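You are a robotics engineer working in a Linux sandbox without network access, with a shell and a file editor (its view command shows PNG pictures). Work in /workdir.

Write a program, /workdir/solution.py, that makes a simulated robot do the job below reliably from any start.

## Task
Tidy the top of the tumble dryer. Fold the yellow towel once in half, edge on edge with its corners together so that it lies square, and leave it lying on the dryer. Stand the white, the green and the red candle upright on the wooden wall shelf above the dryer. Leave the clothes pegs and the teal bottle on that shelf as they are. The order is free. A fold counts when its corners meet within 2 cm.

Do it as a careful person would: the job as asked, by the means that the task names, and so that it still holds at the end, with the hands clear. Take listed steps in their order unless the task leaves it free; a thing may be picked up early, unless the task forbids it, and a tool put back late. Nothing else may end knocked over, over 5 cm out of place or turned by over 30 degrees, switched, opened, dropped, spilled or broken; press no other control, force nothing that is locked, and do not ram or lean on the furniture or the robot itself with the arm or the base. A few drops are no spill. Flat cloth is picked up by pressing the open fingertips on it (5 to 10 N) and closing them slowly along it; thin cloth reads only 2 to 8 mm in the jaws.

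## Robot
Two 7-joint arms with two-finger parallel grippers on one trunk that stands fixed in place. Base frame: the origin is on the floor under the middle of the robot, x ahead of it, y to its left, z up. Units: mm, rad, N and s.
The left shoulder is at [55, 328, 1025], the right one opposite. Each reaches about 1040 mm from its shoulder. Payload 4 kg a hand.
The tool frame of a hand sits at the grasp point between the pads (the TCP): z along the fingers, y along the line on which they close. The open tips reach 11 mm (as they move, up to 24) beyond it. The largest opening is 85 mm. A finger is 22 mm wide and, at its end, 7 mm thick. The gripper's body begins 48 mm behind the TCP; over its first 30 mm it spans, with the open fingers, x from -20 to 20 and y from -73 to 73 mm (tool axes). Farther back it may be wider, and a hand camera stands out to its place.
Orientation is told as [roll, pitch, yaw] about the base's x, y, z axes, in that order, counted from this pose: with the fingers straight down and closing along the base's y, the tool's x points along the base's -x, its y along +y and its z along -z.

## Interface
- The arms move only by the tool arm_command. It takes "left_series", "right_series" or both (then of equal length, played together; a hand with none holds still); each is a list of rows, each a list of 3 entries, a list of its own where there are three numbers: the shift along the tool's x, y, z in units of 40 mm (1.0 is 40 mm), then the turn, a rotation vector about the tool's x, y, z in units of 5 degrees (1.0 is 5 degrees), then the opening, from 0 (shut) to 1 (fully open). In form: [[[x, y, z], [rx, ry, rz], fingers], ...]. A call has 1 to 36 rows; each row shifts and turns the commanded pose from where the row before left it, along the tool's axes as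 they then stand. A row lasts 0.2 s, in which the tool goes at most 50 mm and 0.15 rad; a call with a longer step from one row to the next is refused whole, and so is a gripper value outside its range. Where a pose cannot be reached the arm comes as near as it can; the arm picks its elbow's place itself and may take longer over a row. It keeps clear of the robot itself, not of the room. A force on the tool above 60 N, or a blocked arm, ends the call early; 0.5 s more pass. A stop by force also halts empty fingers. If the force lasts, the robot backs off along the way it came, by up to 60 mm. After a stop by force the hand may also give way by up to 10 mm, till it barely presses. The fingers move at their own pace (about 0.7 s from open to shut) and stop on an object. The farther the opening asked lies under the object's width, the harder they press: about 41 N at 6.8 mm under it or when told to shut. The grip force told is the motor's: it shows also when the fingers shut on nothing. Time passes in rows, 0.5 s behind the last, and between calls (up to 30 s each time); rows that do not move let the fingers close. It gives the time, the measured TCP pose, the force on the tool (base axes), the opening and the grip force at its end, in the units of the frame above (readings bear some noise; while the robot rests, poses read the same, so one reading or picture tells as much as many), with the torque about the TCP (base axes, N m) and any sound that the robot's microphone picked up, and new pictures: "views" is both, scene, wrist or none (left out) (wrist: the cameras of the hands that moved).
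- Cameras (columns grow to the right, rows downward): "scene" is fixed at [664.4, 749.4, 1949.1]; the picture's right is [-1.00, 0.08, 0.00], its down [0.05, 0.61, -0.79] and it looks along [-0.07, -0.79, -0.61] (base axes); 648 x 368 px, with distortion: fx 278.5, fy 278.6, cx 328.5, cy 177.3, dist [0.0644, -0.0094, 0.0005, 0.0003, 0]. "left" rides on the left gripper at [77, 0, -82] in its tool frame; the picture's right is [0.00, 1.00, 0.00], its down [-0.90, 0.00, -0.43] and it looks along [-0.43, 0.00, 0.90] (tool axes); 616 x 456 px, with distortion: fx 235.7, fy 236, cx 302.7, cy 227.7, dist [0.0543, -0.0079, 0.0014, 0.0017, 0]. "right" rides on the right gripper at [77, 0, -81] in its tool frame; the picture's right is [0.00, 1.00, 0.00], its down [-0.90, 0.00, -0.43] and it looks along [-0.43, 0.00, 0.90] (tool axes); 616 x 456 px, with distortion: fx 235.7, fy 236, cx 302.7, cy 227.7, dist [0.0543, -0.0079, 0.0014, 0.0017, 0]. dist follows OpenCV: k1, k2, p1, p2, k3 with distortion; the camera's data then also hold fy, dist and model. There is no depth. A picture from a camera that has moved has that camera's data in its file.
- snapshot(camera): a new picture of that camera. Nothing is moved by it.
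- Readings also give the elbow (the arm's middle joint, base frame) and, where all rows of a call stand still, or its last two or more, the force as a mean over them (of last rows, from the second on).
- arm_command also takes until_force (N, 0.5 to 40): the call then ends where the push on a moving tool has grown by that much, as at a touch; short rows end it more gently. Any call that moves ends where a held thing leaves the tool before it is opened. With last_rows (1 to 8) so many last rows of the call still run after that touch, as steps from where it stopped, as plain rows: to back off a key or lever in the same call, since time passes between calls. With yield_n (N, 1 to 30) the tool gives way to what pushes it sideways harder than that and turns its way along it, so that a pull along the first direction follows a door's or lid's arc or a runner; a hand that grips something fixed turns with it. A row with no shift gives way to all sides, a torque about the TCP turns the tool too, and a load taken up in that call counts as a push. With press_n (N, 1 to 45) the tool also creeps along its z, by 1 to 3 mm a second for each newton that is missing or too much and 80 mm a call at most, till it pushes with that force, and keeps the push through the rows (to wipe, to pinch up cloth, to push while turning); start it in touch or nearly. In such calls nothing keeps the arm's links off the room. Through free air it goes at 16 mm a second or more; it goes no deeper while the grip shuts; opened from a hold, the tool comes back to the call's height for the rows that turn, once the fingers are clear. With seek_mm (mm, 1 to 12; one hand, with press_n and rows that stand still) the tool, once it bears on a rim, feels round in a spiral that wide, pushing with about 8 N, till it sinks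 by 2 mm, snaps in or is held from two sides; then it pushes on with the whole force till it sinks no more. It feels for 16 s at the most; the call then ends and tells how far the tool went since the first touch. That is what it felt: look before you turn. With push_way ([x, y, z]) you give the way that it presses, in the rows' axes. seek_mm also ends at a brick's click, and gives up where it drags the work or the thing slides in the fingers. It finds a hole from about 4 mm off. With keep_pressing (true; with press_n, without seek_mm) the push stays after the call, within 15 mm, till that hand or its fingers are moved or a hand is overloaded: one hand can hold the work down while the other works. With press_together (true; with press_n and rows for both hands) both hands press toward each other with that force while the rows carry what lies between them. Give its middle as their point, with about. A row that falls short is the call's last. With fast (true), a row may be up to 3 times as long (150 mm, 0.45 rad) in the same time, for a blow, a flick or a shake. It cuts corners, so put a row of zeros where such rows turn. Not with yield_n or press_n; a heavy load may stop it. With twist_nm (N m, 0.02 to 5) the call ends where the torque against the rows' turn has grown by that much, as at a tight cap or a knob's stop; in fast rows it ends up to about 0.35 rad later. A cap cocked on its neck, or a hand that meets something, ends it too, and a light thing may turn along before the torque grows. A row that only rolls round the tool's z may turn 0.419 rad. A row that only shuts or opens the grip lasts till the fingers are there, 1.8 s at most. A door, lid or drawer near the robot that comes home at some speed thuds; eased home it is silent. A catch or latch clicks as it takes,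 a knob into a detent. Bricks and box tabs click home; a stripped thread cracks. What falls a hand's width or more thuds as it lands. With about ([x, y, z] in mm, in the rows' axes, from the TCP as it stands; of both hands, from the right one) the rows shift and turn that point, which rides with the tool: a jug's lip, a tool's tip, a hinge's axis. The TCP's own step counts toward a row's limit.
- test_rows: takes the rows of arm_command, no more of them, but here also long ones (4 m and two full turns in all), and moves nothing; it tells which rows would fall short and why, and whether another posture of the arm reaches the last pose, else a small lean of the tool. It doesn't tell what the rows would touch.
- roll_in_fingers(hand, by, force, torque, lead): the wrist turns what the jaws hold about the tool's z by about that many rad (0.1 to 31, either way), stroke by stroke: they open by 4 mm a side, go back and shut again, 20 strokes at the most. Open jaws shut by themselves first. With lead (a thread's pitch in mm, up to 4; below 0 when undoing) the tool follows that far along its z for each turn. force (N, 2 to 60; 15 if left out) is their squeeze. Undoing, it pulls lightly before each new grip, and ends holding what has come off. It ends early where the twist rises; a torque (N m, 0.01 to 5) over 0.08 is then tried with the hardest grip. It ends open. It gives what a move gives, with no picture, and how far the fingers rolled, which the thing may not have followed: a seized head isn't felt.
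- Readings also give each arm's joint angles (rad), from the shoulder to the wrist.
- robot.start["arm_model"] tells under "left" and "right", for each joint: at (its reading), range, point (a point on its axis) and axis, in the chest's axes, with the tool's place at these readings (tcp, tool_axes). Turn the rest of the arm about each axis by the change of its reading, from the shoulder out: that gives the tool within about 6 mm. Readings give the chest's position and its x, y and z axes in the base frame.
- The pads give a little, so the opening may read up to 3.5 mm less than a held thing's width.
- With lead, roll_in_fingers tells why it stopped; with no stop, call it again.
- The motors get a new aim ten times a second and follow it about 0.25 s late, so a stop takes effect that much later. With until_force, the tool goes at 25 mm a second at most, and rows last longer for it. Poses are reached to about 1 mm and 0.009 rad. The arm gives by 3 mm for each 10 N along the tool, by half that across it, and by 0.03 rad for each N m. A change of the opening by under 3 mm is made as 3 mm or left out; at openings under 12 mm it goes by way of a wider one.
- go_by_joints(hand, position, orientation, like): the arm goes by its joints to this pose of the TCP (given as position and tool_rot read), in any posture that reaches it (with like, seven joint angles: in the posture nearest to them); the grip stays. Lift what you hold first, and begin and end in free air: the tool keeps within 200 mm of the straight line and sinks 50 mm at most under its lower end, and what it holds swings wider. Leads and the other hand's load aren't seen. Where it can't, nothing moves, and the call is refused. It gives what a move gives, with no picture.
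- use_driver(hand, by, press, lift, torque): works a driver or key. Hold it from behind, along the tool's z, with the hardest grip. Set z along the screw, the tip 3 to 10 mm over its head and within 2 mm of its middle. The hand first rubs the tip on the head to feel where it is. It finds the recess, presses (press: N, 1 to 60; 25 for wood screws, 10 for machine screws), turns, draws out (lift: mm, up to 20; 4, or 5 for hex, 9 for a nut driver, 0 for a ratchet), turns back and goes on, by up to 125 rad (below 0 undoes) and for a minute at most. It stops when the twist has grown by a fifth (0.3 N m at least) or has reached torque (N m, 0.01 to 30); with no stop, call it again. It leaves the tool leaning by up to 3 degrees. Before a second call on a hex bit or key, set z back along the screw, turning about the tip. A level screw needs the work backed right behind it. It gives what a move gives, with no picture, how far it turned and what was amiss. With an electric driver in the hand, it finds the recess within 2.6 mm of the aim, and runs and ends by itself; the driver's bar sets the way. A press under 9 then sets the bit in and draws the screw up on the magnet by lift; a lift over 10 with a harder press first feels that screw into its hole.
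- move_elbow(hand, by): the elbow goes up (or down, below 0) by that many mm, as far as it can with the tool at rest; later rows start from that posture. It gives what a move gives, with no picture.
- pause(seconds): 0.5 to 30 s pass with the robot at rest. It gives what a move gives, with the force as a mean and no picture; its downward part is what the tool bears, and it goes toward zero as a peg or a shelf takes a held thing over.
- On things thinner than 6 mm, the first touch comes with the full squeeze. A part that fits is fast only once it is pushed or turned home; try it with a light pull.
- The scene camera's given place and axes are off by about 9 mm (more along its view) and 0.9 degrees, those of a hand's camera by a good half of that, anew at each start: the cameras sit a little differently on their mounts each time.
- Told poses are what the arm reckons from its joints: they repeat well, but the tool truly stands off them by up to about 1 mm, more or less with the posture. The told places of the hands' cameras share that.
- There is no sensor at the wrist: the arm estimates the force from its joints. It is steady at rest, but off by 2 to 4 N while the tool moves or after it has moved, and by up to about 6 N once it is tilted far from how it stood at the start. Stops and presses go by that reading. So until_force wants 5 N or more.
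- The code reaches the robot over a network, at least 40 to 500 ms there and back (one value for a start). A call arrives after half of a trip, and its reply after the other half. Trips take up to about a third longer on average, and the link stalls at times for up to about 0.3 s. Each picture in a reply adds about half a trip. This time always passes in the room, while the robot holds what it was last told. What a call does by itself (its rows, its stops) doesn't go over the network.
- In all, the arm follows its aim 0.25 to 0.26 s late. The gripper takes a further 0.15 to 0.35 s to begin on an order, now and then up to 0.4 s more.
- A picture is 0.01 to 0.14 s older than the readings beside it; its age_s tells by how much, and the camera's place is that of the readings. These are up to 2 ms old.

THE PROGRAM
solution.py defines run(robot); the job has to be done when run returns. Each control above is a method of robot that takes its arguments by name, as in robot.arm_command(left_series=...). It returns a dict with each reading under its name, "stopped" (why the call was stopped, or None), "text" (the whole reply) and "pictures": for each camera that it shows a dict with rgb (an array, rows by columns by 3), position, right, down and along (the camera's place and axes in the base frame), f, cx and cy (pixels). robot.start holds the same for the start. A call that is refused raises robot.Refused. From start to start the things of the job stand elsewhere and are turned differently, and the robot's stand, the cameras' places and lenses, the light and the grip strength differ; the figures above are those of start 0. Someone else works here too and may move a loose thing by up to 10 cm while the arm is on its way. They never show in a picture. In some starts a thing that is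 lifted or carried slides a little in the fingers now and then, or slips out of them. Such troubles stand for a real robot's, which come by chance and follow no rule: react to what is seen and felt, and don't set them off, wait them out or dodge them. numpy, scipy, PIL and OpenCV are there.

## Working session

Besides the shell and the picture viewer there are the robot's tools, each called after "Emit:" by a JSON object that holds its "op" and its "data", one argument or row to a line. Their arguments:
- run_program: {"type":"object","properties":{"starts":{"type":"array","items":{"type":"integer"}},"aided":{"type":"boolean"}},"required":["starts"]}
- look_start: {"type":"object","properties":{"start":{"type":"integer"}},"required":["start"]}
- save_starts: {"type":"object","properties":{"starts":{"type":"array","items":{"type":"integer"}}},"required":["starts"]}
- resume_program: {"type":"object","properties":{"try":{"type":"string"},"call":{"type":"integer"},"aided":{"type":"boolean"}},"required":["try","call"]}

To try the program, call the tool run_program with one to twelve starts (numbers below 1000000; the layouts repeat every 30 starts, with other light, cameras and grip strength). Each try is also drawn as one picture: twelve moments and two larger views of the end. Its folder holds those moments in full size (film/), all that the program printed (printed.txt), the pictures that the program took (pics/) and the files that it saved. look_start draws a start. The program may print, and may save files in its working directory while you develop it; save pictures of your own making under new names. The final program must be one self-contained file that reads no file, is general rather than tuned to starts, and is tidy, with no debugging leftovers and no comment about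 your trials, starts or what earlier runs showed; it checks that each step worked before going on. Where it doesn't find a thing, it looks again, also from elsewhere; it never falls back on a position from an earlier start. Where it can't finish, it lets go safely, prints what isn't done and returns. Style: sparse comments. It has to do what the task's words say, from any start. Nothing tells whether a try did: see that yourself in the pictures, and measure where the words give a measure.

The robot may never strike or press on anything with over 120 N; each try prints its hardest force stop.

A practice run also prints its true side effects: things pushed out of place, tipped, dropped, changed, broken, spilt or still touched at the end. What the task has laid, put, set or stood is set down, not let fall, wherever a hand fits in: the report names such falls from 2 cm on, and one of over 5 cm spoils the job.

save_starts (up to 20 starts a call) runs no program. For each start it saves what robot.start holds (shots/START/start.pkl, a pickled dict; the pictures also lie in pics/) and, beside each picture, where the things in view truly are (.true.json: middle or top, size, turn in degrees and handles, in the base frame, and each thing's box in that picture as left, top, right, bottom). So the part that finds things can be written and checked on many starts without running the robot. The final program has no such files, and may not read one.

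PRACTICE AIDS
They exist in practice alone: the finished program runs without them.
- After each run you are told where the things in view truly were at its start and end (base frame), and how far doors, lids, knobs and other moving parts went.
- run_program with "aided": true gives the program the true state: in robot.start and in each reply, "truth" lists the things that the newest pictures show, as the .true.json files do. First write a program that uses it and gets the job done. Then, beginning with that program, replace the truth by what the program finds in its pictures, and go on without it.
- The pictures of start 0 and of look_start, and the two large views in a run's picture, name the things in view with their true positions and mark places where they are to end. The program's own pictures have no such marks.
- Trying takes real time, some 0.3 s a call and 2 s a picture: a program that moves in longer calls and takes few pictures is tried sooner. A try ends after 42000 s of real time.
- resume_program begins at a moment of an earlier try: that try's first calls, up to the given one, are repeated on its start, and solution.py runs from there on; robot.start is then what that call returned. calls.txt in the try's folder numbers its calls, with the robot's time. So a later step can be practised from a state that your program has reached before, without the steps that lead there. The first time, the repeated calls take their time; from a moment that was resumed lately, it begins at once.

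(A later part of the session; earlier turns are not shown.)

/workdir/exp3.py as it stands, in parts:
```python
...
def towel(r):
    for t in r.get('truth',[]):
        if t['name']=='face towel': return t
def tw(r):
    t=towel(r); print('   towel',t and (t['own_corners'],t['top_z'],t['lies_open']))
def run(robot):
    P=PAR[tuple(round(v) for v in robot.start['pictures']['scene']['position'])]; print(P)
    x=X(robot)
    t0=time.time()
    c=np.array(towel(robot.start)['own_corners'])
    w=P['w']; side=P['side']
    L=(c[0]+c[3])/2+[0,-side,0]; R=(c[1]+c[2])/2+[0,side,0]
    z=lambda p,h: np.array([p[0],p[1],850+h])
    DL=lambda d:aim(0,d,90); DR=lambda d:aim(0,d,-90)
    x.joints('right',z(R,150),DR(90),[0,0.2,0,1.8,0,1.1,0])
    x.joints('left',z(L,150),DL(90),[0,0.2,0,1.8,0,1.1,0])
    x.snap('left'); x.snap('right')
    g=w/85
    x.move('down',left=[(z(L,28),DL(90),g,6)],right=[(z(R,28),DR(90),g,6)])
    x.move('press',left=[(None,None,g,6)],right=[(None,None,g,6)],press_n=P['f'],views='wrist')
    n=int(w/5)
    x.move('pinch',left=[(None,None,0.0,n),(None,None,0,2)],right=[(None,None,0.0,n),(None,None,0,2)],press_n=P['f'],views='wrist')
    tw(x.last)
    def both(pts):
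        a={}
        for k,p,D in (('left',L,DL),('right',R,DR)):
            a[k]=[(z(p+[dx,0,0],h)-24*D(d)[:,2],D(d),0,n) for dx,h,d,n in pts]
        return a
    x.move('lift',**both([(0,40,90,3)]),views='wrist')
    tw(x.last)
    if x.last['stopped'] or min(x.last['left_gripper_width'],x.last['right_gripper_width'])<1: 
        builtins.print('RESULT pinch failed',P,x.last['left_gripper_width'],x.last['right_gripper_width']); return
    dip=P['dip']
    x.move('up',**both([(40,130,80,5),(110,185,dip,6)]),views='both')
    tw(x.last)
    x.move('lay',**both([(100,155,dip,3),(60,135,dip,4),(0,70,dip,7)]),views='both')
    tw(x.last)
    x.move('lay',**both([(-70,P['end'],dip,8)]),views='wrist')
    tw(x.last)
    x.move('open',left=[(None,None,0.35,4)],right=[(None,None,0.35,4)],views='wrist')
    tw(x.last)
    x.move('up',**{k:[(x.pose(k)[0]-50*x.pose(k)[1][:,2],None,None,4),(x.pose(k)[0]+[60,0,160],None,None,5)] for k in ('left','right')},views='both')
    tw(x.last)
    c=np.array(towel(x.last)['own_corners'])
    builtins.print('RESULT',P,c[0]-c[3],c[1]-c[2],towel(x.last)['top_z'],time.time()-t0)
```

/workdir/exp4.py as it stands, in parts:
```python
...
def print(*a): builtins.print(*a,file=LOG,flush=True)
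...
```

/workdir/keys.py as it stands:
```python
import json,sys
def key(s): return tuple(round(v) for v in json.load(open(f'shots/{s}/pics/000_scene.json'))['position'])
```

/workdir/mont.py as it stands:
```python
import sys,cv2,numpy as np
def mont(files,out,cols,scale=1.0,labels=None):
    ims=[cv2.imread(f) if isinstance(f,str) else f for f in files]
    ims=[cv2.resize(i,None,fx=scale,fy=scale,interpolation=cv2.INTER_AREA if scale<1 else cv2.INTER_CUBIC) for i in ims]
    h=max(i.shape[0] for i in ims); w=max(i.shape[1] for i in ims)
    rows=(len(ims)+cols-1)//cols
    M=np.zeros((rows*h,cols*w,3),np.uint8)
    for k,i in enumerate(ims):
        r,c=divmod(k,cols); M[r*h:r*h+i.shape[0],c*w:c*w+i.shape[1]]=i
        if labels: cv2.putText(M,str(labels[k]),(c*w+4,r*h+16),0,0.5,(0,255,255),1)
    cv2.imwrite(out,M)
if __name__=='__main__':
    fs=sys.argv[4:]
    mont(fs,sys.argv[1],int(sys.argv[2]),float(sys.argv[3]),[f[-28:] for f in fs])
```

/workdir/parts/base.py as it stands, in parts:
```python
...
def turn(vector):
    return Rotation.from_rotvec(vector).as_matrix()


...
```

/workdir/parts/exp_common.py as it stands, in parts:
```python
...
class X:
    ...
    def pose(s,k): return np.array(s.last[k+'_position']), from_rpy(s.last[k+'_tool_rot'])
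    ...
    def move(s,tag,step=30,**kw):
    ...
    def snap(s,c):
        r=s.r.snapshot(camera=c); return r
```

```bash
cd /workdir; grep -n -B3 -A3 "stopped" runs/008_start1/log.txt | cut -c1-330; echo; sed -n '/shot S3/,/shot lift/p' runs/008_start26/log.txt | cut -c1-330; grep -h "pegs end" runs/008_*/log.txt | cut -c1-250; grep -h -E "^(set|close)" runs/008_start{3,12}/log.txt | cut -c1-220
```

```text
35-top right t 68.0 [690.6, -601.9, 1545.3] [0.025, 1.524, 2.822] F [1.2, -3.3, -2.7] w 52.8 36.7 q [-1.068, 0.351, -1.08, 0.929, 0.698, 0.522, -0.318] None
36-shot top [([849.0, -69.0, 894.0], 0), ([692.0, -603.0, 1531.0], 0), ([816.0, -261.0, 894.0], 0)] [[600.0, -271.0, 853.0]] [[850.0, -894.0, 1581.0]]
37-over right t 71.0 [820.6, -603.4, 1520.2] [-0.012, 1.515, 2.785] F [-2.2, -4.6, -1.0] w 52.8 36.7 q [-0.546, 0.648, -0.846, 0.449, 0.89, 0.658, -0.269] None
38:set right t 73.7 [819.5, -601.4, 1510.1] [-0.007, 1.517, 2.792] F [0.1, -3.6, -0.2] w 52.8 36.1 q [-0.59, 0.63, -0.878, 0.541, 0.953, 0.616, -0.347] stopped in row 9 (right hand): the force on the tool changed by as much as was asked; the commanded pose now lies on the row's line, as far along as the tool got
39-shot set [([849.0, -69.0, 894.0], 0), ([821.0, -602.0, 1495.0], 0), ([816.0, -261.0, 894.0], 0)] [[600.0, -271.0, 853.0]] [[850.0, -894.0, 1581.0]]
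40-open right t 76.5 [819.2, -601.4, 1511.1] [0.004, 1.517, 2.801] F [-1.5, -4.7, -0.5] w 69.9 0.1 q [-0.588, 0.63, -0.878, 0.538, 0.951, 0.618, -0.344] None
41-back right t 78.9 [687.4, -554.9, 1528.0] [0.002, 1.517, 2.799] F [0.7, -4.7, -1.7] w 69.9 0.0 q [-1.045, 0.258, -1.025, 1.066, 0.75, 0.469, -0.482] None
42-shot back [([849.0, -69.0, 894.0], 0), ([821.0, -602.0, 1494.0], 0), ([816.0, -261.0, 894.0], 0)] [[600.0, -271.0, 853.0]] [[850.0, -894.0, 1581.0]]
43-open right t 80.9 [687.8, -554.6, 1528.3] [0.014, 1.517, 2.813] F [1.5, -4.2, -1.9] w 84.8 0.1 q [-1.042, 0.258, -1.025, 1.065, 0.75, 0.471, -0.478] None
44-want [ 0.01  0.3  -0.02  2.24  0.08 -0.92 -0.04]
45:joints right t 83.3 [740.1, -452.7, 1434.7] [0.368, 1.499, -2.878] F [-11.3, -3.7, -5.6] w 84.5 0.0 q [-0.864, 0.253, -0.845, 1.333, 0.604, 0.145, -0.389] stopped (right hand): the force on the tool passed its limit at 60 N (the readings are from after the stop); the commanded pose is now the measured one
46-want [ 0.09  0.84 -0.    2.15 -0.   -1.36  0.  ]
47:joints right t 85.3 [740.1, -438.4, 1425.1] [2.032, 1.531, -1.169] F [-14.8, -1.5, -4.2] w 85.5 0.1 q [-0.773, 0.222, -0.681, 1.454, 0.599, -0.082, -0.422] stopped (right hand): the force on the tool passed its limit at 79 N (the readings are from after the stop); the commanded pose is now the measured one
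48-shot pre [([849.0, -69.0, 894.0], 0), ([821.0, -602.0, 1494.0], 0), ([816.0, -261.0, 894.0], 0)] [[600.0, -271.0, 853.0]] []
49-near right t 90.2 [768.4, -265.4, 940.0] [2.238, 1.545, -0.978] F [0.1, -3.7, -0.7] w 84.8 0.0 q [0.129, 1.028, -0.117, 1.957, -0.262, -1.457, 0.159] None
50-shot near [([849.0, -69.0, 894.0], 0), ([821.0, -602.0, 1494.0], 0), ([816.0, -261.0, 894.0], 0)] [[600.0, -271.0, 853.0]] []
--
57-top right t 104.3 [691.4, -526.8, 1543.5] [-0.087, 1.518, 2.808] F [1.5, -4.2, -3.6] w 52.8 34.2 q [-1.117, 0.321, -1.244, 1.009, 0.764, 0.527, -0.393] None
58-shot top [([849.0, -69.0, 894.0], 0), ([821.0, -602.0, 1494.0], 0), ([692.0, -529.0, 1522.0], 3)] [[600.0, -271.0, 853.0]] [[850.0, -894.0, 1581.0]]
59-over right t 106.7 [820.2, -526.9, 1522.3] [0.049, 1.518, 2.936] F [1.3, -3.3, -2.6] w 52.8 33.8 q [-0.55, 0.586, -0.939, 0.6, 0.997, 0.632, -0.387] None
60:set right t 108.6 [819.8, -526.8, 1517.7] [0.031, 1.525, 2.918] F [0.1, -3.7, 0.2] w 52.8 34.3 q [-0.567, 0.574, -0.925, 0.648, 1.002, 0.595, -0.424] stopped in row 5 (right hand): the force on the tool changed by as much as was asked; the commanded pose now lies on the row's line, as far along as the tool got
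61-shot set [([849.0, -69.0, 894.0], 0), ([821.0, -602.0, 1494.0], 0), ([821.0, -527.0, 1496.0], 3)] [[600.0, -271.0, 853.0]] [[850.0, -894.0, 1581.0]]
62-open right t 110.8 [819.7, -527.1, 1517.9] [-0.019, 1.517, 2.866] F [0.0, -3.3, -0.2] w 69.9 0.1 q [-0.56, 0.579, -0.929, 0.63, 0.995, 0.613, -0.41] None
63-back right t 113.2 [684.5, -493.2, 1534.4] [0.007, 1.517, 2.89] F [0.3, -4.4, -0.7] w 69.9 0.2 q [-1.08, 0.222, -1.134, 1.098, 0.716, 0.476, -0.464] None
--
79-top right t 139.9 [688.3, -451.8, 1543.6] [-0.127, 1.527, 2.854] F [-0.4, -4.0, -1.6] w 52.8 35.8 q [-0.883, 0.152, -0.834, 1.093, 0.274, 0.421, -0.148] None
80-shot top [([690.0, -453.0, 1518.0], 1), ([821.0, -602.0, 1494.0], 0), ([818.0, -526.0, 1494.0], 0)] [[600.0, -271.0, 853.0]] []
81-over right t 142.4 [820.7, -449.2, 1521.5] [-0.047, 1.515, 2.932] F [-1.0, -3.3, -2.5] w 52.8 35.9 q [-0.391, 0.476, -0.579, 0.696, 0.621, 0.532, -0.307] None
82:set right t 143.8 [819.6, -449.8, 1521.4] [-0.084, 1.517, 2.897] F [1.3, -4.2, -0.8] w 52.8 35.8 q [-0.396, 0.473, -0.579, 0.703, 0.62, 0.525, -0.309] stopped in row 3 (right hand): the force on the tool changed by as much as was asked; the commanded pose now lies on the row's line, as far along as the tool got
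83-shot set [([821.0, -450.0, 1495.0], 1), ([821.0, -602.0, 1494.0], 0), ([818.0, -526.0, 1494.0], 0)] [[600.0, -271.0, 853.0]] [[850.0, -894.0, 1581.0]]
84-open right t 145.8 [820.4, -449.6, 1521.5] [-0.025, 1.51, 2.957] F [-1.2, -3.5, -1.1] w 69.9 0.0 q [-0.391, 0.48, -0.585, 0.684, 0.616, 0.546, -0.295] None
85-back right t 148.4 [681.6, -428.5, 1538.1] [0.016, 1.513, 2.996] F [-1.0, -4.6, -0.5] w 69.9 0.1 q [-0.768, 0.103, -0.716, 1.129, 0.265, 0.428, -0.18] None

shot S3 [([772.0, 138.0, 894.0], 0), ([626.0, -366.0, 894.0], 0), ([798.0, -147.0, 894.0], 0)] [[550.0, -121.0, 853.0]] [[758.0, -590.0, 1581.0]]
pegs end 102.0 bottle {'name': 'bleach bottle', 'centre': [758.0, -590.0, 1581.0], 'size': [88.0, 70.0, 263.0], 'yaw': -90.0, 'tilt': 0, 'foot_top_z': [1450.0, 1713.0]} -250.0
want [ 0.01  0.22 -0.    2.39  0.01 -0.98 -0.01]
joints right t 44.7 [619.8, -318.3, 1149.8] [-0.047, 1.519, 3.119] F [0.0, 2.5, 3.2] w 85.3 0.1 q [-0.002, 0.215, -0.014, 2.388, 0.014, -0.981, -0.007] None
want [ 0.59  0.83 -0.09  2.35 -1.25 -1.6  -0.01]
joints right t 49.1 [551.3, -316.3, 980.0] [0.063, 1.517, 2.616] F [-0.6, 4.2, 2.2] w 85.3 0.0 q [0.604, 0.827, -0.082, 2.349, -1.248, -1.585, -0.009] None
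shot pre [([772.0, 138.0, 894.0], 0), ([626.0, -366.0, 894.0], 0), ([798.0, -147.0, 894.0], 0)] [[550.0, -121.0, 853.0]] []
near right t 50.2 [580.4, -335.6, 934.8] [0.091, 1.518, 2.643] F [-1.7, 3.9, 2.5] w 85.3 0.5 q [0.531, 0.97, -0.038, 2.285, -1.143, -1.593, -0.084] None
shot near [([772.0, 138.0, 894.0], 0), ([582.0, -358.0, 896.0], 3), ([798.0, -147.0, 894.0], 0)] [[550.0, -121.0, 853.0]] []
in right t 51.5 [582.4, -357.6, 910.2] [0.052, 1.517, 2.606] F [-1.9, 4.6, 1.3] w 85.3 0.1 q [0.49, 1.049, -0.003, 2.295, -1.079, -1.616, -0.175] None
shot in [([772.0, 138.0, 894.0], 0), ([577.0, -351.0, 894.0], 0), ([798.0, -147.0, 894.0], 0)] [[550.0, -121.0, 853.0]] []
close right t 54.1 [581.5, -358.0, 910.1] [0.066, 1.517, 2.62] F [-1.8, 5.0, 1.5] w 53.1 35.5 q [0.49, 1.049, -0.003, 2.299, -1.08, -1.616, -0.176] None
lift right t 55.1 [582.5, -357.4, 939.6] [0.061, 1.517, 2.614] F [-2.1, 3.7, -1.0] w 53.1 35.3 q [0.483, 0.953, -0.014, 2.32, -1.077, -1.588, -0.108] None
shot lift [([772.0, 138.0, 894.0], 0), ([576.0, -353.0, 924.0], 0), ([798.0, -147.0, 894.0], 0)] [[550.0, -121.0, 853.0]] []
pegs end 102.0 bottle {'name': 'bleach bottle', 'centre': [850.0, -894.0, 1581.0], 'size': [88.0, 70.0, 263.0], 'yaw': -90.0, 'tilt': 0, 'foot_top_z': [1450.0, 1713.0]} -404.0
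pegs end 102.0 bottle {'name': 'bleach bottle', 'centre': [800.0, -454.0, 1581.0], 'size': [88.0, 70.0, 263.0], 'yaw': -90.0, 'tilt': 0, 'foot_top_z': [1450.0, 1713.0]} -114.0
pegs end 102.0 bottle {'name': 'bleach bottle', 'centre': [758.0, -590.0, 1581.0], 'size': [88.0, 70.0, 263.0], 'yaw': -90.0, 'tilt': 0, 'foot_top_z': [1450.0, 1713.0]} -250.0
pegs end 102.0 bottle {'name': 'bleach bottle', 'centre': [913.0, -640.0, 1581.0], 'size': [88.0, 70.0, 263.0], 'yaw': -90.0, 'tilt': 0, 'foot_top_z': [1450.0, 1713.0]} -250.0
close right t 54.0 [813.4, -429.2, 910.9] [0.047, 1.516, 3.052] F [4.0, 3.0, 1.0] w 53.2 36.7 q [-0.122, 1.059, 0.012, 1.812, -0.007, -1.246, -0.007] None
set right t 68.0 [818.6, -503.3, 1510.9] [0.021, 1.517, 2.941] F [2.7, 2.2, 0.3] w 53.2 36.3 q [-0.555, 0.536, -0.855, 0.71, 0.918, 0.553, -0.426] stopped in row 9 (right hand): the force on the tool changed by as much a
close right t 87.2 [840.0, -293.3, 910.5] [-0.068, 1.52, 3.119] F [2.6, 1.5, 0.6] w 53.2 36.5 q [0.047, 1.079, 0.002, 1.735, 0.0, -1.192, -0.005] None
set right t 100.3 [818.4, -426.2, 1510.7] [-0.031, 1.52, 2.983] F [3.3, 1.7, 2.0] w 53.2 36.6 q [-0.471, 0.478, -0.778, 0.787, 0.845, 0.506, -0.445] stopped in row 9 (right hand): the force on the tool changed by as much
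close right t 118.4 [850.6, -99.7, 908.9] [0.007, 1.52, -2.853] F [3.1, 0.6, -0.4] w 53.2 36.7 q [0.279, 1.121, -0.005, 1.576, -0.002, -1.075, 0.007] None
set right t 132.8 [819.5, -350.6, 1508.9] [0.007, 1.522, 3.119] F [2.4, 1.7, 0.9] w 53.2 36.0 q [-0.093, 0.384, -0.126, 0.838, 0.147, 0.401, -0.091] stopped in row 10 (right hand): the force on the tool changed by as muc
close right t 50.5 [762.0, -145.4, 910.4] [-0.016, 1.517, -2.901] F [-2.6, -0.1, 1.8] w 53.1 27.6 q [0.257, 1.042, 0.003, 1.929, 0.0, -1.346, -0.003] None
set right t 64.1 [768.9, -451.6, 1510.4] [-0.002, 1.52, 2.969] F [-1.6, 0.9, 1.9] w 53.1 27.5 q [0.222, 0.281, 0.618, 1.014, -0.571, 0.4, 0.379] stopped in row 10 (right hand): the force on the tool changed by as much as
close right t 82.2 [839.3, -88.2, 909.8] [0.037, 1.52, -2.806] F [-2.5, -0.5, 3.5] w 53.1 28.1 q [0.295, 1.112, -0.009, 1.604, -0.002, -1.093, 0.01] None
set right t 94.8 [768.9, -375.4, 1509.5] [0.009, 1.522, 3.086] F [-2.5, 0.5, 1.9] w 53.1 27.5 q [0.0, 0.239, 0.101, 1.037, -0.099, 0.347, 0.072] stopped in row 10 (right hand): the force on the tool changed by as much as
close right t 112.6 [843.9, -374.6, 909.4] [0.012, 1.522, 3.098] F [-2.7, -1.4, 3.2] w 53.1 28.5 q [-0.045, 1.084, 0.023, 1.719, 0.0, -1.185, -0.021] None
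set right t 126.3 [768.5, -300.5, 1509.4] [0.005, 1.522, -3.089] F [-2.3, 0.1, 2.9] w 53.1 27.5 q [-0.171, 0.255, -0.311, 1.031, 0.255, 0.349, -0.168] stopped in row 10 (right hand): the force on the tool changed by as m
```

```bash
cd /workdir; cat > vd.py <<'E'
import pickle,sys,cv2
from mont import mont
# vd.py cols scale run:tag[:k] ...
ims=[];lab=[]
for a in sys.argv[3:]:
    run,tags=a.split(':'); D=pickle.load(open(f'runs/{run}/data.pkl','rb'))
    for t in tags.split(','):
        k=0
        if '#' in t: t,k=t.split('#'); k=int(k)
        d=[d for d in D if d['tag']==t][k]; ims.append(d['pic']['rgb'][:,:,::-1].copy()); lab.append(run+t)
mont(ims,'v/a.png',int(sys.argv[1]),float(sys.argv[2]),lab)
E
python3 vd.py 4 0.75 008_start1:S1,S2,S3,top 008_start12:S1,S2,S3,top#1 008_start3:V1,V2,V3,V4 
```

```text
(no output)
```

View /workdir/v/a.png

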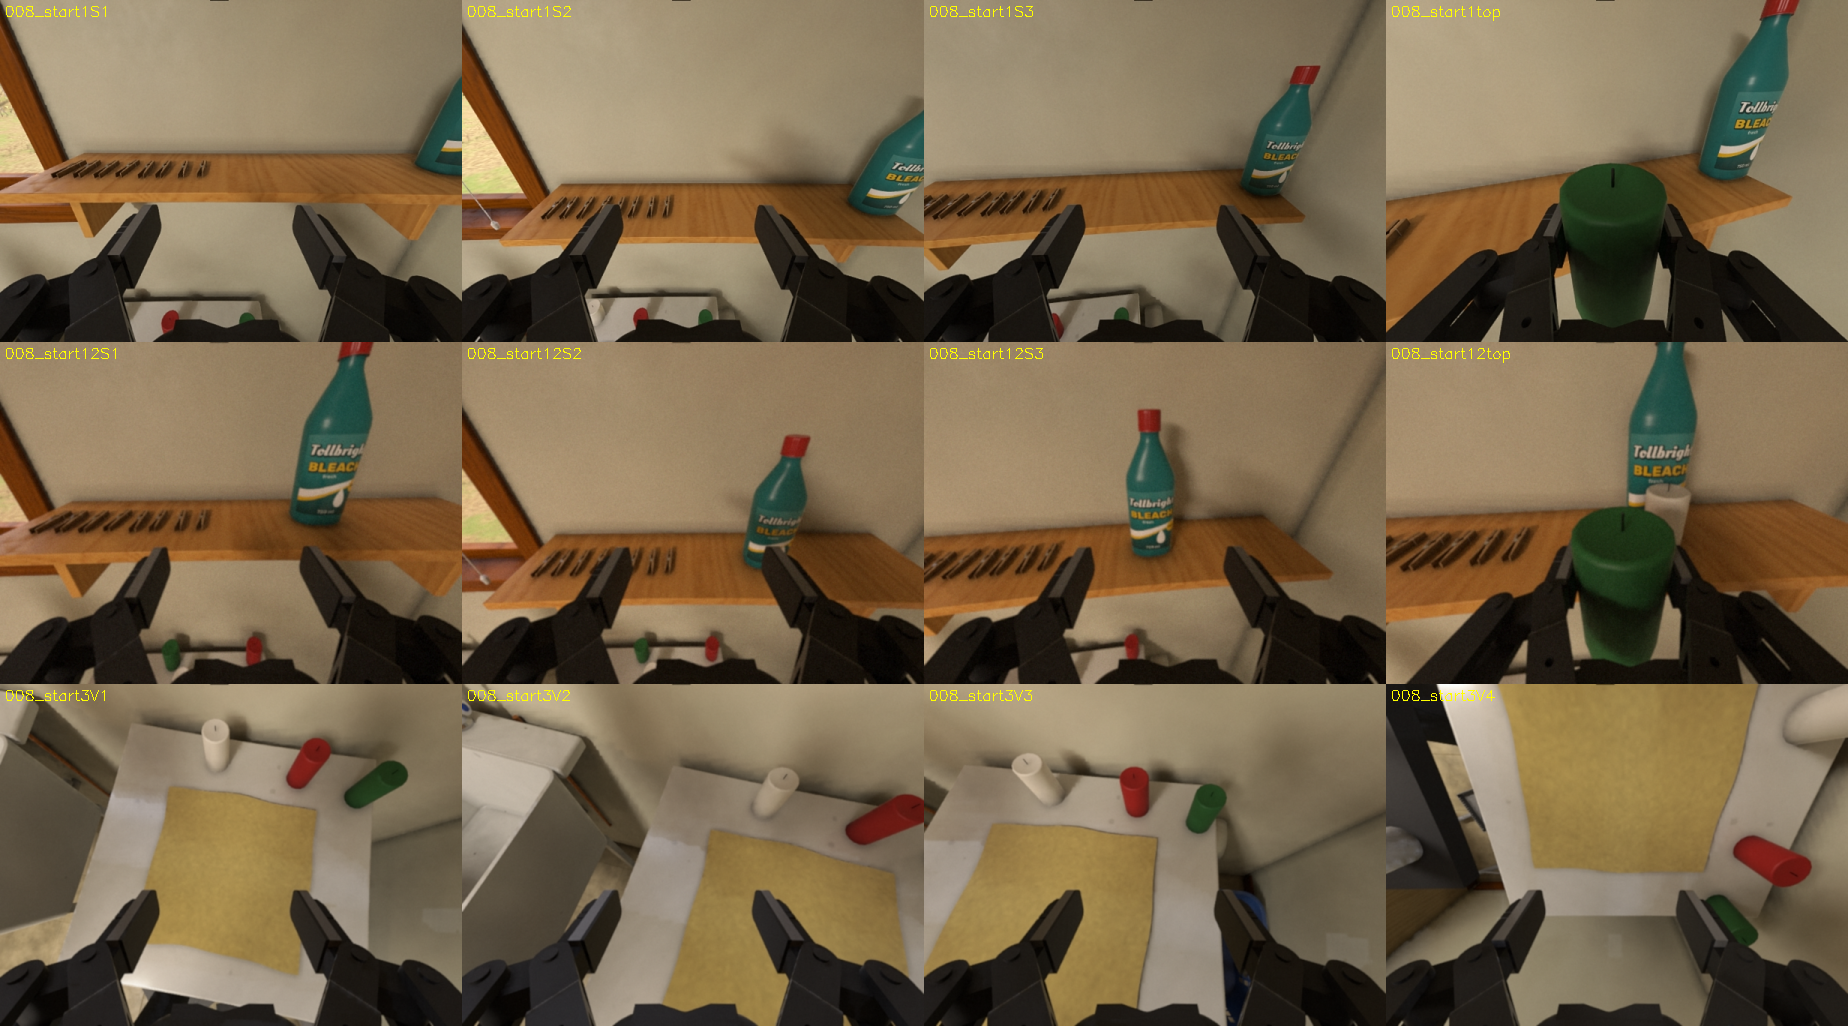

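```bash
cd /workdir; cat > parts/view.py <<'E'


class View:
    """One picture with its camera; mount is a correction [shift, turn] in the camera's own axes."""

    def __init__(self, picture, mount=np.zeros(6)):
        self.picture = picture
        self.rgb = np.ascontiguousarray(picture["rgb"], np.uint8)
        self.height, self.width = self.rgb.shape[:2]
        axes = np.column_stack([picture[k] for k in ("right", "down", "along")])
        self.origin = np.array(picture["position"]) + axes @ mount[:3]
        self.axes = axes @ turn(mount[3:])
        self.focal = np.array([picture["f"], picture.get("fy", picture["f"])])
        self.centre = np.array([picture["cx"], picture["cy"]])
        self.dist = np.array(picture.get("dist", np.zeros(5)), float)

    def project(self, points):
        """Pixels of base-frame points; far outside the picture where they are out of sight."""
        c = (np.asarray(points, float) - self.origin) @ self.axes
        depth = np.maximum(c[..., 2], 1e-3)
        x, y = c[..., 0] / depth, c[..., 1] / depth
        k1, k2, p1, p2, k3 = self.dist
        r = np.minimum(x * x + y * y, 4.0)
        gain = 1 + r * (k1 + r * (k2 + r * k3))
        bent = np.stack([x * gain + 2 * p1 * x * y + p2 * (r + 2 * x * x),
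                         y * gain + 2 * p2 * x * y + p1 * (r + 2 * y * y)], -1)
        return np.where((r < 4.0)[..., None], bent * self.focal + self.centre, -1e4)

    def rays(self, pixels):
        k = np.array([[self.focal[0], 0, self.centre[0]], [0, self.focal[1], self.centre[1]], [0, 0, 1]])
        flat = cv2.undistortPointsIter(np.asarray(pixels, float).reshape(-1, 1, 2), k, self.dist, None, None,
                                       (cv2.TERM_CRITERIA_COUNT, 20, 0))[:, 0]
        return np.column_stack([flat, np.ones(len(flat))]) @ self.axes.T

    def on_level(self, pixels, z):
        rays = self.rays(pixels)
        return self.origin + rays * ((z - self.origin[2]) / rays[:, 2:])

    def sample(self, image, pixels):
        """Values of image at pixels of any shape; zero outside."""
        flat = pixels.reshape(-1, 2).astype(np.float32)
        padded = np.zeros((-(-len(flat) // 1024) * 1024, 2), np.float32)
        padded[:len(flat)] = flat
        got = cv2.remap(image, padded.reshape(-1, 1024, 2), None, cv2.INTER_LINEAR)
        return got.reshape((-1,) + image.shape[2:])[:len(flat)].reshape(pixels.shape[:-1] + image.shape[2:])
E
cat > t1.py <<'E'
import pickle,json
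exec(open('parts/base.py').read()+open('parts/view.py').read())
from mont import mont
ims=[]
for run,tags,z in (('008_start1',['S2','S3'],1450),('008_start12',['S2','S3'],1450),('008_start3',['V1','V5'],850)):
    D=pickle.load(open(f'runs/{run}/data.pkl','rb'))
    ref=[t for d in D for t in d['truth'] if t['name']==('laundry shelf' if z>1000 else 'tumble dryer top')][0]['top']
    for tag in tags:
        v=View([d for d in D if d['tag']==tag][0]['pic'])
        hx,hy=(160,500) if z>1000 else (350,500)
        s=1.25
        X,Y=np.meshgrid(np.arange(hx,-hx,-s),np.arange(hy,-hy,-s),indexing='ij')
        im=v.sample(v.rgb,v.project(np.stack([X+ref[0],Y+ref[1],0*X+z],-1)))[:,:,::-1].copy()
        for gx in range(-300,301,100): cv2.line(im,(0,int((hx-gx)/s)),(2000,int((hx-gx)/s)),(255,0,0),1)
        for gy in range(-400,401,100): cv2.line(im,(int((hy-gy)/s),0),(int((hy-gy)/s),2000),(255,0,0),1)
        ims.append(im)
cv2.imwrite('v/a.png',np.vstack([np.hstack(ims[i:i+2]) for i in (0,2,4)]))
E
python3 t1.py; python3 - <<'E'
import json,numpy as np
for s in range(0,40,3):
    a=json.load(open(f'/workdir/shots/{s}/pics/000_right.json')); b=json.load(open(f'/workdir/shots/{s}/pics/000_left.json'))
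    import pickle; d=pickle.load(open(f'/workdir/shots/{s}/start.pkl','rb'))
    print(s,a['f'],a['cx'],a['cy'],a['dist'][:2],np.round(np.array(a['position'])-d['right_position']),np.round(a['along'],2),d['pictures']['right']['rgb'].shape,d['right_position'])
E
```

```text
0 235.7 302.7 227.7 [0.0543, -0.0079] [-78.   0.  82.] [ 0.43  0.   -0.9 ] (456, 616, 3) [374.1, -335.9, 1129.0]
3 235.7 302.7 227.7 [0.0543, -0.0079] [-77.   0.  82.] [ 0.43 -0.   -0.9 ] (456, 616, 3) [373.9, -335.3, 1129.2]
6 235.7 302.7 227.7 [0.0543, -0.0079] [-77.   0.  82.] [ 0.43  0.   -0.9 ] (456, 616, 3) [373.8, -335.1, 1129.4]
9 235.7 302.7 227.7 [0.0543, -0.0079] [-77.  -0.  82.] [ 0.43 -0.   -0.9 ] (456, 616, 3) [374.0, -336.2, 1129.0]
12 235.7 302.7 227.7 [0.0543, -0.0079] [-78.  -0.  82.] [ 0.43 -0.   -0.9 ] (456, 616, 3) [373.8, -335.5, 1129.2]
15 235.7 302.7 227.7 [0.0543, -0.0079] [-76.   0.  82.] [ 0.43  0.   -0.9 ] (456, 616, 3) [373.8, -335.4, 1129.5]
18 235.7 302.7 227.7 [0.0543, -0.0079] [-76.  -0.  82.] [ 0.43 -0.   -0.9 ] (456, 616, 3) [373.6, -334.9, 1129.2]
21 235.7 302.7 227.7 [0.0543, -0.0079] [-78.   0.  82.] [ 0.43  0.   -0.9 ] (456, 616, 3) [374.1, -334.9, 1129.5]
24 235.7 302.7 227.7 [0.0543, -0.0079] [-77.  -1.  82.] [ 0.43 -0.   -0.9 ] (456, 616, 3) [374.0, -335.0, 1129.1]
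27 235.7 302.7 227.7 [0.0543, -0.0079] [-77.  -0.  82.] [ 0.43  0.   -0.9 ] (456, 616, 3) [373.1, -334.7, 1129.7]
30 235.7 302.7 227.7 [0.0543, -0.0079] [-76.   0.  82.] [ 0.43  0.   -0.9 ] (456, 616, 3) [373.8, -334.9, 1128.6]
33 235.7 302.7 227.7 [0.0543, -0.0079] [-77.  -0.  82.] [ 0.43  0.   -0.9 ] (456, 616, 3) [373.7, -335.2, 1129.4]
36 235.7 302.7 227.7 [0.0543, -0.0079] [-77.  -0.  82.] [ 0.43 -0.   -0.9 ] (456, 616, 3) [374.1, -335.1, 1129.3]
39 235.7 302.7 227.7 [0.0543, -0.0079] [-77.  -0.  82.] [ 0.43  0.   -0.9 ] (456, 616, 3) [373.5, -335.3, 1129.3]
```

View /workdir/v/a.png

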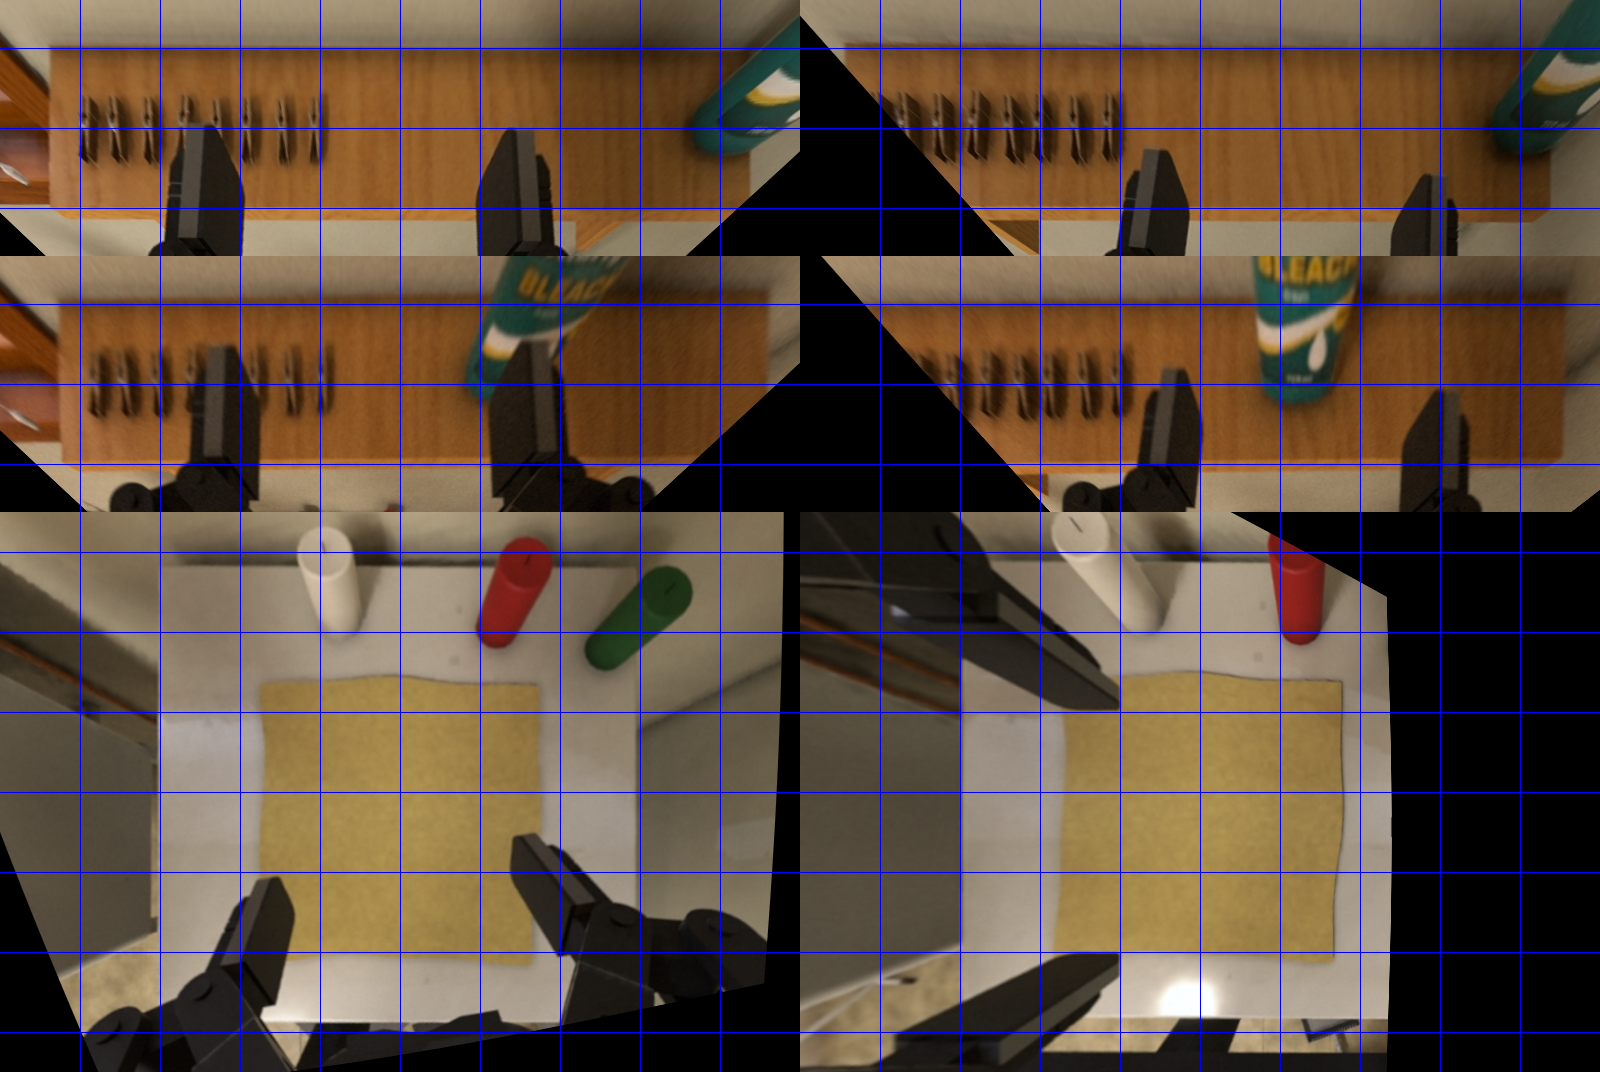

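```bash
cd /workdir; python3 - <<'E'
import cv2,glob,numpy as np
from mont import mont
im=cv2.imread('runs/007_start6/film.png'); print(im.shape)
f=sorted(glob.glob('runs/007_start6/pics/*scene.png'))[-1]
g=sorted(glob.glob('runs/007_start2/pics/*left.png'))[-1]
h=im.shape[0]
mont([cv2.resize(im[int(h*.55):],None,fx=.6,fy=.6),cv2.resize(cv2.imread(g)[0:260,180:520],None,fx=2,fy=2)],'v/a.png',2)
E
```

```text
(1000, 1280, 3)
```

View /workdir/v/a.png

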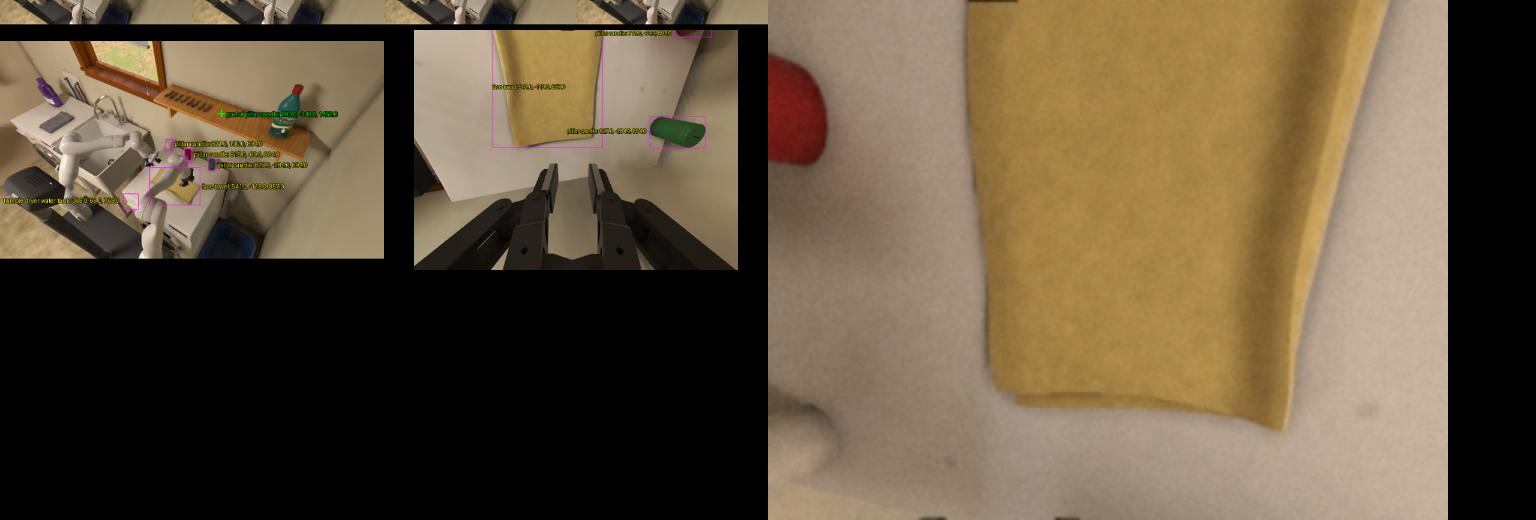

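```bash
cd /workdir; python3 - <<'E'
s=open('exp3.py').read()
s=s.replace("L=(c[0]+c[3])/2+[0,-side,0]; R=(c[1]+c[2])/2+[0,side,0]","L=(c[0]+c[3])/2+[P['bl'],-side,0]; R=(c[1]+c[2])/2+[P['br'],side,0]")
s=s.replace("x.snap('left'); x.snap('right')\n","\n")
a=s.index("    x.move('up',**both"); b=s.index("    c=np.array(towel(x.last)['own_corners'])\n    builtins")
s=s[:a]+'''    e=P['ex']
    x.move('up',**both([(50,130,75,5),(e+170,180,dip,7)]))
    x.move('lay',**both([(e+160,155,dip,3),(e+125,135,dip,3),(e+65,70,dip,5),(e+10,P['end'],dip,6),(e,P['end'],dip,2)]),views='wrist')
    tw(x.last)
    x.move('open',left=[(None,None,0.25,2)],right=[(None,None,0.25,2)])
    x.move('up',**{k:[(x.pose(k)[0]-40*x.pose(k)[1][:,2],None,None,4),(x.pose(k)[0]+[0,0,80],None,None,3)] for k in ('left','right')},views='wrist')
    tw(x.last); z0=towel(x.last)['top_z']; c=np.array(towel(x.last)['own_corners']); e0=(c[0]-c[3],c[1]-c[2])
    if P['pat']:
        def at(dy,h):
            return {k:[(z(p+[e-5,sg*dy,0],h)-24*D(80)[:,2],D(80),0,0)] for k,p,D,sg in (('left',L,DL,-1),('right',R,DR,1))}
        for dy in (5,):
            x.move('pat',**at(dy,45)); x.move('pat',step=4,**at(dy,0),until_force=8); x.move('pat',**at(dy,45),views='wrist'); tw(x.last)
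    x.move('up',**{k:[(x.pose(k)[0]+[60,0,80],None,None,4)] for k in ('left','right')},views='both')
'''+s[b:]
s=s.replace("builtins.print('RESULT',P,","builtins.print('RESULT',P,z0,e0,")
s=s.replace("n=int(w/5)","n=int(w/8)")
open('exp3.py','w').write(s)
E
cat > mk3.py <<'E'
from keys import key
b=dict(w=60,side=22,f=7,dip=45,end=14,ex=-15,pat=0,bl=2,br=6)
PAR={2:dict(b),4:dict(b,pat=1,bl=6,br=2),5:dict(b,dip=65,pat=1,w=50,ex=-50),6:dict(b,dip=52,end=10,bl=4,br=4)}
open('solution.py','w').write(open('parts/base.py').read()+open('parts/exp_common.py').read()+'PAR='+repr({key(s):p for s,p in PAR.items()})+'\n'+open('exp3.py').read())
E
python3 mk3.py
```

```text
(no output)
```

Emit:
{"op": "run_program", "data": {
  "starts": [2,4,5,6],
  "aided": true
}}

```text
start 2: the program ran to its end; ended at 47 s after 11 calls; force stops 0; side effects: none; picture: runs/009_start2/film.png
truly, at the start (base frame, mm): face towel middle [550.0, -71.0, 853.0], its own corners [[376.0, 109.0, 853.0], [374.0, -235.0, 853.0], [715.0, -243.0, 853.0], [717.0, 100.0, 853.0]], 100% lying open; tumble dryer top top [585.0, -70.0, 850.0], turned -90.0 degrees; pillar candle middle [810.0, 165.0, 894.0], turned -126.0 degrees; laundry shelf top [800.0, -290.0, 1450.0], turned -90.0 degrees; pillar candle middle [819.0, -275.0, 894.0], turned 24.0 degrees; pillar candle middle [769.0, -59.0, 894.0], turned 117.0 degrees; tumble dryer start button middle [294.0, -325.0, 760.0], slid to -0.0 (shut 0.0, open 2.0); tumble dryer power button middle [294.0, -220.0, 760.0], slid to -0.0 (shut 0.0, open 2.0); tumble dryer water tank middle [368.0, 118.0, 768.0], slid to 0.0 (shut 0.0, open 200.0)
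truly, at the end (base frame, mm): face towel middle [602.0, -69.0, 857.0], its own corners [[638.0, 110.0, 853.0], [643.0, -230.0, 853.0], [680.0, -240.0, 855.0], [678.0, 101.0, 853.0]], 52% lying open; tumble dryer top top [585.0, -70.0, 850.0], turned -90.0 degrees; pillar candle middle [810.0, 165.0, 894.0], turned -126.0 degrees; laundry shelf top [800.0, -290.0, 1450.0], turned -90.0 degrees; pillar candle middle [819.0, -275.0, 894.0], turned 24.0 degrees; pillar candle middle [769.0, -59.0, 894.0], turned 117.0 degrees; tumble dryer water tank middle [368.0, 118.0, 768.0], slid to 0.0 (shut 0.0, open 200.0); tumble dryer program dial middle [286.0, -65.0, 776.0], turned to -0.0 degrees (shut 0.0, open 315.0)
truly, parts that move: tumble dryer start button slides from 0 (shut) to 2 (open) mm: -0 at the start, -0 to -0 on the way, -0 at the end; tumble dryer power button slides from 0 (shut) to 2 (open) mm: -0 at the start, -0 to -0 on the way, -0 at the end; tumble dryer water tank slides from 0 (shut) to 200 (open) mm: 0 at the start, 0 to 0 on the way, 0 at the end; tumble dryer program dial turns from 0 (shut) to 315 (open) degrees: -0 at the start, -0 to -0 on the way, -0 at the end
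RESULT {'w': 60, 'side': 22, 'f': 7, 'dip': 45, 'end': 14, 'ex': -15, 'pat': 0, 'bl': 2, 'br': 6} 872.0 (array([-40.,   9.,   0.]), array([-37.,  10.,  -2.])) [-40.   9.   0.] [-37.  10.  -2.] 872.0 137.17466521263123

start 4: the program ran to its end; ended at 62 s after 14 calls; force stops 0; side effects: none; picture: runs/009_start4/film.png
truly, at the start (base frame, mm): face towel middle [550.0, -71.0, 853.0], its own corners [[376.0, 109.0, 853.0], [374.0, -235.0, 853.0], [715.0, -243.0, 853.0], [717.0, 100.0, 853.0]], 100% lying open; tumble dryer top top [585.0, -70.0, 850.0], turned -90.0 degrees; pillar candle middle [799.0, 194.0, 894.0], turned -104.0 degrees; laundry shelf top [800.0, -290.0, 1450.0], turned -90.0 degrees; pillar candle middle [768.0, -297.0, 894.0], turned 139.0 degrees; pillar candle middle [774.0, -70.0, 894.0], turned -43.0 degrees; tumble dryer water tank middle [368.0, 118.0, 768.0], slid to 0.0 (shut 0.0, open 200.0)
truly, at the end (base frame, mm): face towel middle [599.0, -70.0, 857.0], its own corners [[644.0, 107.0, 853.0], [633.0, -234.0, 853.0], [678.0, -241.0, 854.0], [678.0, 99.0, 853.0]], 52% lying open; tumble dryer top top [585.0, -70.0, 850.0], turned -90.0 degrees; pillar candle middle [799.0, 194.0, 894.0], turned -104.0 degrees; laundry shelf top [800.0, -290.0, 1450.0], turned -90.0 degrees; pillar candle middle [768.0, -297.0, 894.0], turned 139.0 degrees; pillar candle middle [774.0, -70.0, 894.0], turned -43.0 degrees; tumble dryer water tank middle [368.0, 118.0, 768.0], slid to 0.0 (shut 0.0, open 200.0)
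truly, parts that move: tumble dryer water tank slides from 0 (shut) to 200 (open) mm: 0 at the start, 0 to 0 on the way, 0 at the end; tumble dryer program dial turns from 0 (shut) to 315 (open) degrees: -0 at the start, -0 to -0 on the way, -0 at the end
RESULT {'w': 60, 'side': 22, 'f': 7, 'dip': 45, 'end': 14, 'ex': -15, 'pat': 1, 'bl': 6, 'br': 2} 872.0 (array([-34.,   8.,   0.]), array([-46.,   6.,  -1.])) [-34.   8.   0.] [-45.   7.  -1.] 872.0 202.5950584411621

start 5: the program ran to its end; ended at 55 s after 14 calls; force stops 0; side effects: none; picture: runs/009_start5/film.png
truly, at the start (base frame, mm): face towel middle [550.0, -71.0, 853.0], its own corners [[376.0, 109.0, 853.0], [374.0, -235.0, 853.0], [715.0, -243.0, 853.0], [717.0, 100.0, 853.0]], 100% lying open; tumble dryer top top [585.0, -70.0, 850.0], turned -90.0 degrees; pillar candle middle [773.0, 200.0, 894.0], turned -4.0 degrees; laundry shelf top [800.0, -290.0, 1450.0], turned -90.0 degrees; pillar candle middle [774.0, -287.0, 894.0], turned 76.0 degrees; pillar candle middle [787.0, -119.0, 894.0], turned 64.0 degrees; tumble dryer start button middle [294.0, -325.0, 760.0], slid to -0.0 (shut 0.0, open 2.0); tumble dryer water tank middle [368.0, 118.0, 768.0], slid to 0.0 (shut 0.0, open 200.0)
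truly, at the end (base frame, mm): face towel middle [568.0, -70.0, 856.0], its own corners [[644.0, 111.0, 853.0], [648.0, -233.0, 853.0], [650.0, -241.0, 859.0], [642.0, 102.0, 859.0]], 55% lying open; tumble dryer top top [585.0, -70.0, 850.0], turned -90.0 degrees; pillar candle middle [773.0, 200.0, 894.0], turned -4.0 degrees; laundry shelf top [800.0, -290.0, 1450.0], turned -90.0 degrees; pillar candle middle [774.0, -287.0, 894.0], turned 76.0 degrees; pillar candle middle [787.0, -119.0, 894.0], turned 64.0 degrees; tumble dryer water tank middle [368.0, 118.0, 768.0], slid to 0.0 (shut 0.0, open 200.0)
truly, parts that move: tumble dryer start button slides from 0 (shut) to 2 (open) mm: -0 at the start, -0 to -0 on the way, -0 at the end; tumble dryer water tank slides from 0 (shut) to 200 (open) mm: 0 at the start, 0 to 0 on the way, 0 at the end; tumble dryer program dial turns from 0 (shut) to 315 (open) degrees: -0 at the start, -0 to -0 on the way, -0 at the end
RESULT {'w': 50, 'side': 22, 'f': 7, 'dip': 65, 'end': 14, 'ex': -50, 'pat': 1, 'bl': 2, 'br': 6} 873.0 (array([ 3.,  9., -6.]), array([-2.,  8., -6.])) [ 2.  9. -6.] [-2.  8. -6.] 873.0 173.1486463546753

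start 6: the program ran to its end; ended at 56 s after 11 calls; force stops 0; side effects: none; picture: runs/009_start6/film.png
truly, at the start (base frame, mm): face towel middle [550.0, -121.0, 853.0], its own corners [[376.0, 59.0, 853.0], [374.0, -285.0, 853.0], [715.0, -293.0, 853.0], [717.0, 50.0, 853.0]], 100% lying open; tumble dryer top top [585.0, -120.0, 850.0], turned -90.0 degrees; pillar candle middle [821.0, 130.0, 894.0], turned -163.0 degrees; laundry shelf top [800.0, -340.0, 1450.0], turned -90.0 degrees; pillar candle middle [827.0, -284.0, 894.0], turned -46.0 degrees; pillar candle middle [815.0, -69.0, 894.0], turned -146.0 degrees; tumble dryer power button middle [294.0, -270.0, 760.0], slid to -0.0 (shut 0.0, open 2.0); tumble dryer program dial middle [286.0, -115.0, 776.0], turned to -0.0 degrees (shut 0.0, open 315.0); tumble dryer water tank middle [368.0, 68.0, 768.0], slid to 0.0 (shut 0.0, open 200.0)
truly, at the end (base frame, mm): face towel middle [605.0, -120.0, 856.0], its own corners [[680.0, 58.0, 853.0], [678.0, -284.0, 853.0], [685.0, -292.0, 859.0], [687.0, 51.0, 856.0]], 55% lying open; pillar candle middle [821.0, 130.0, 894.0], turned -163.0 degrees; laundry shelf top [800.0, -340.0, 1450.0], turned -90.0 degrees; pillar candle middle [827.0, -284.0, 894.0], turned -46.0 degrees; pillar candle middle [815.0, -69.0, 894.0], turned -146.0 degrees; tumble dryer water tank middle [368.0, 68.0, 768.0], slid to 0.0 (shut 0.0, open 200.0)
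truly, parts that move: tumble dryer power button slides from 0 (shut) to 2 (open) mm: -0 at the start, -0 to -0 on the way, -0 at the end; tumble dryer program dial turns from 0 (shut) to 315 (open) degrees: -0 at the start, -0 to -0 on the way, -0 at the end; tumble dryer water tank slides from 0 (shut) to 200 (open) mm: 0 at the start, 0 to 0 on the way, 0 at the end
RESULT {'w': 60, 'side': 22, 'f': 7, 'dip': 52, 'end': 10, 'ex': -15, 'pat': 0, 'bl': 4, 'br': 4} 873.0 (array([-7.,  7., -3.]), array([-7.,  8., -6.])) [-7.  7. -3.] [-7.  8. -6.] 873.0 166.1088671684265
```

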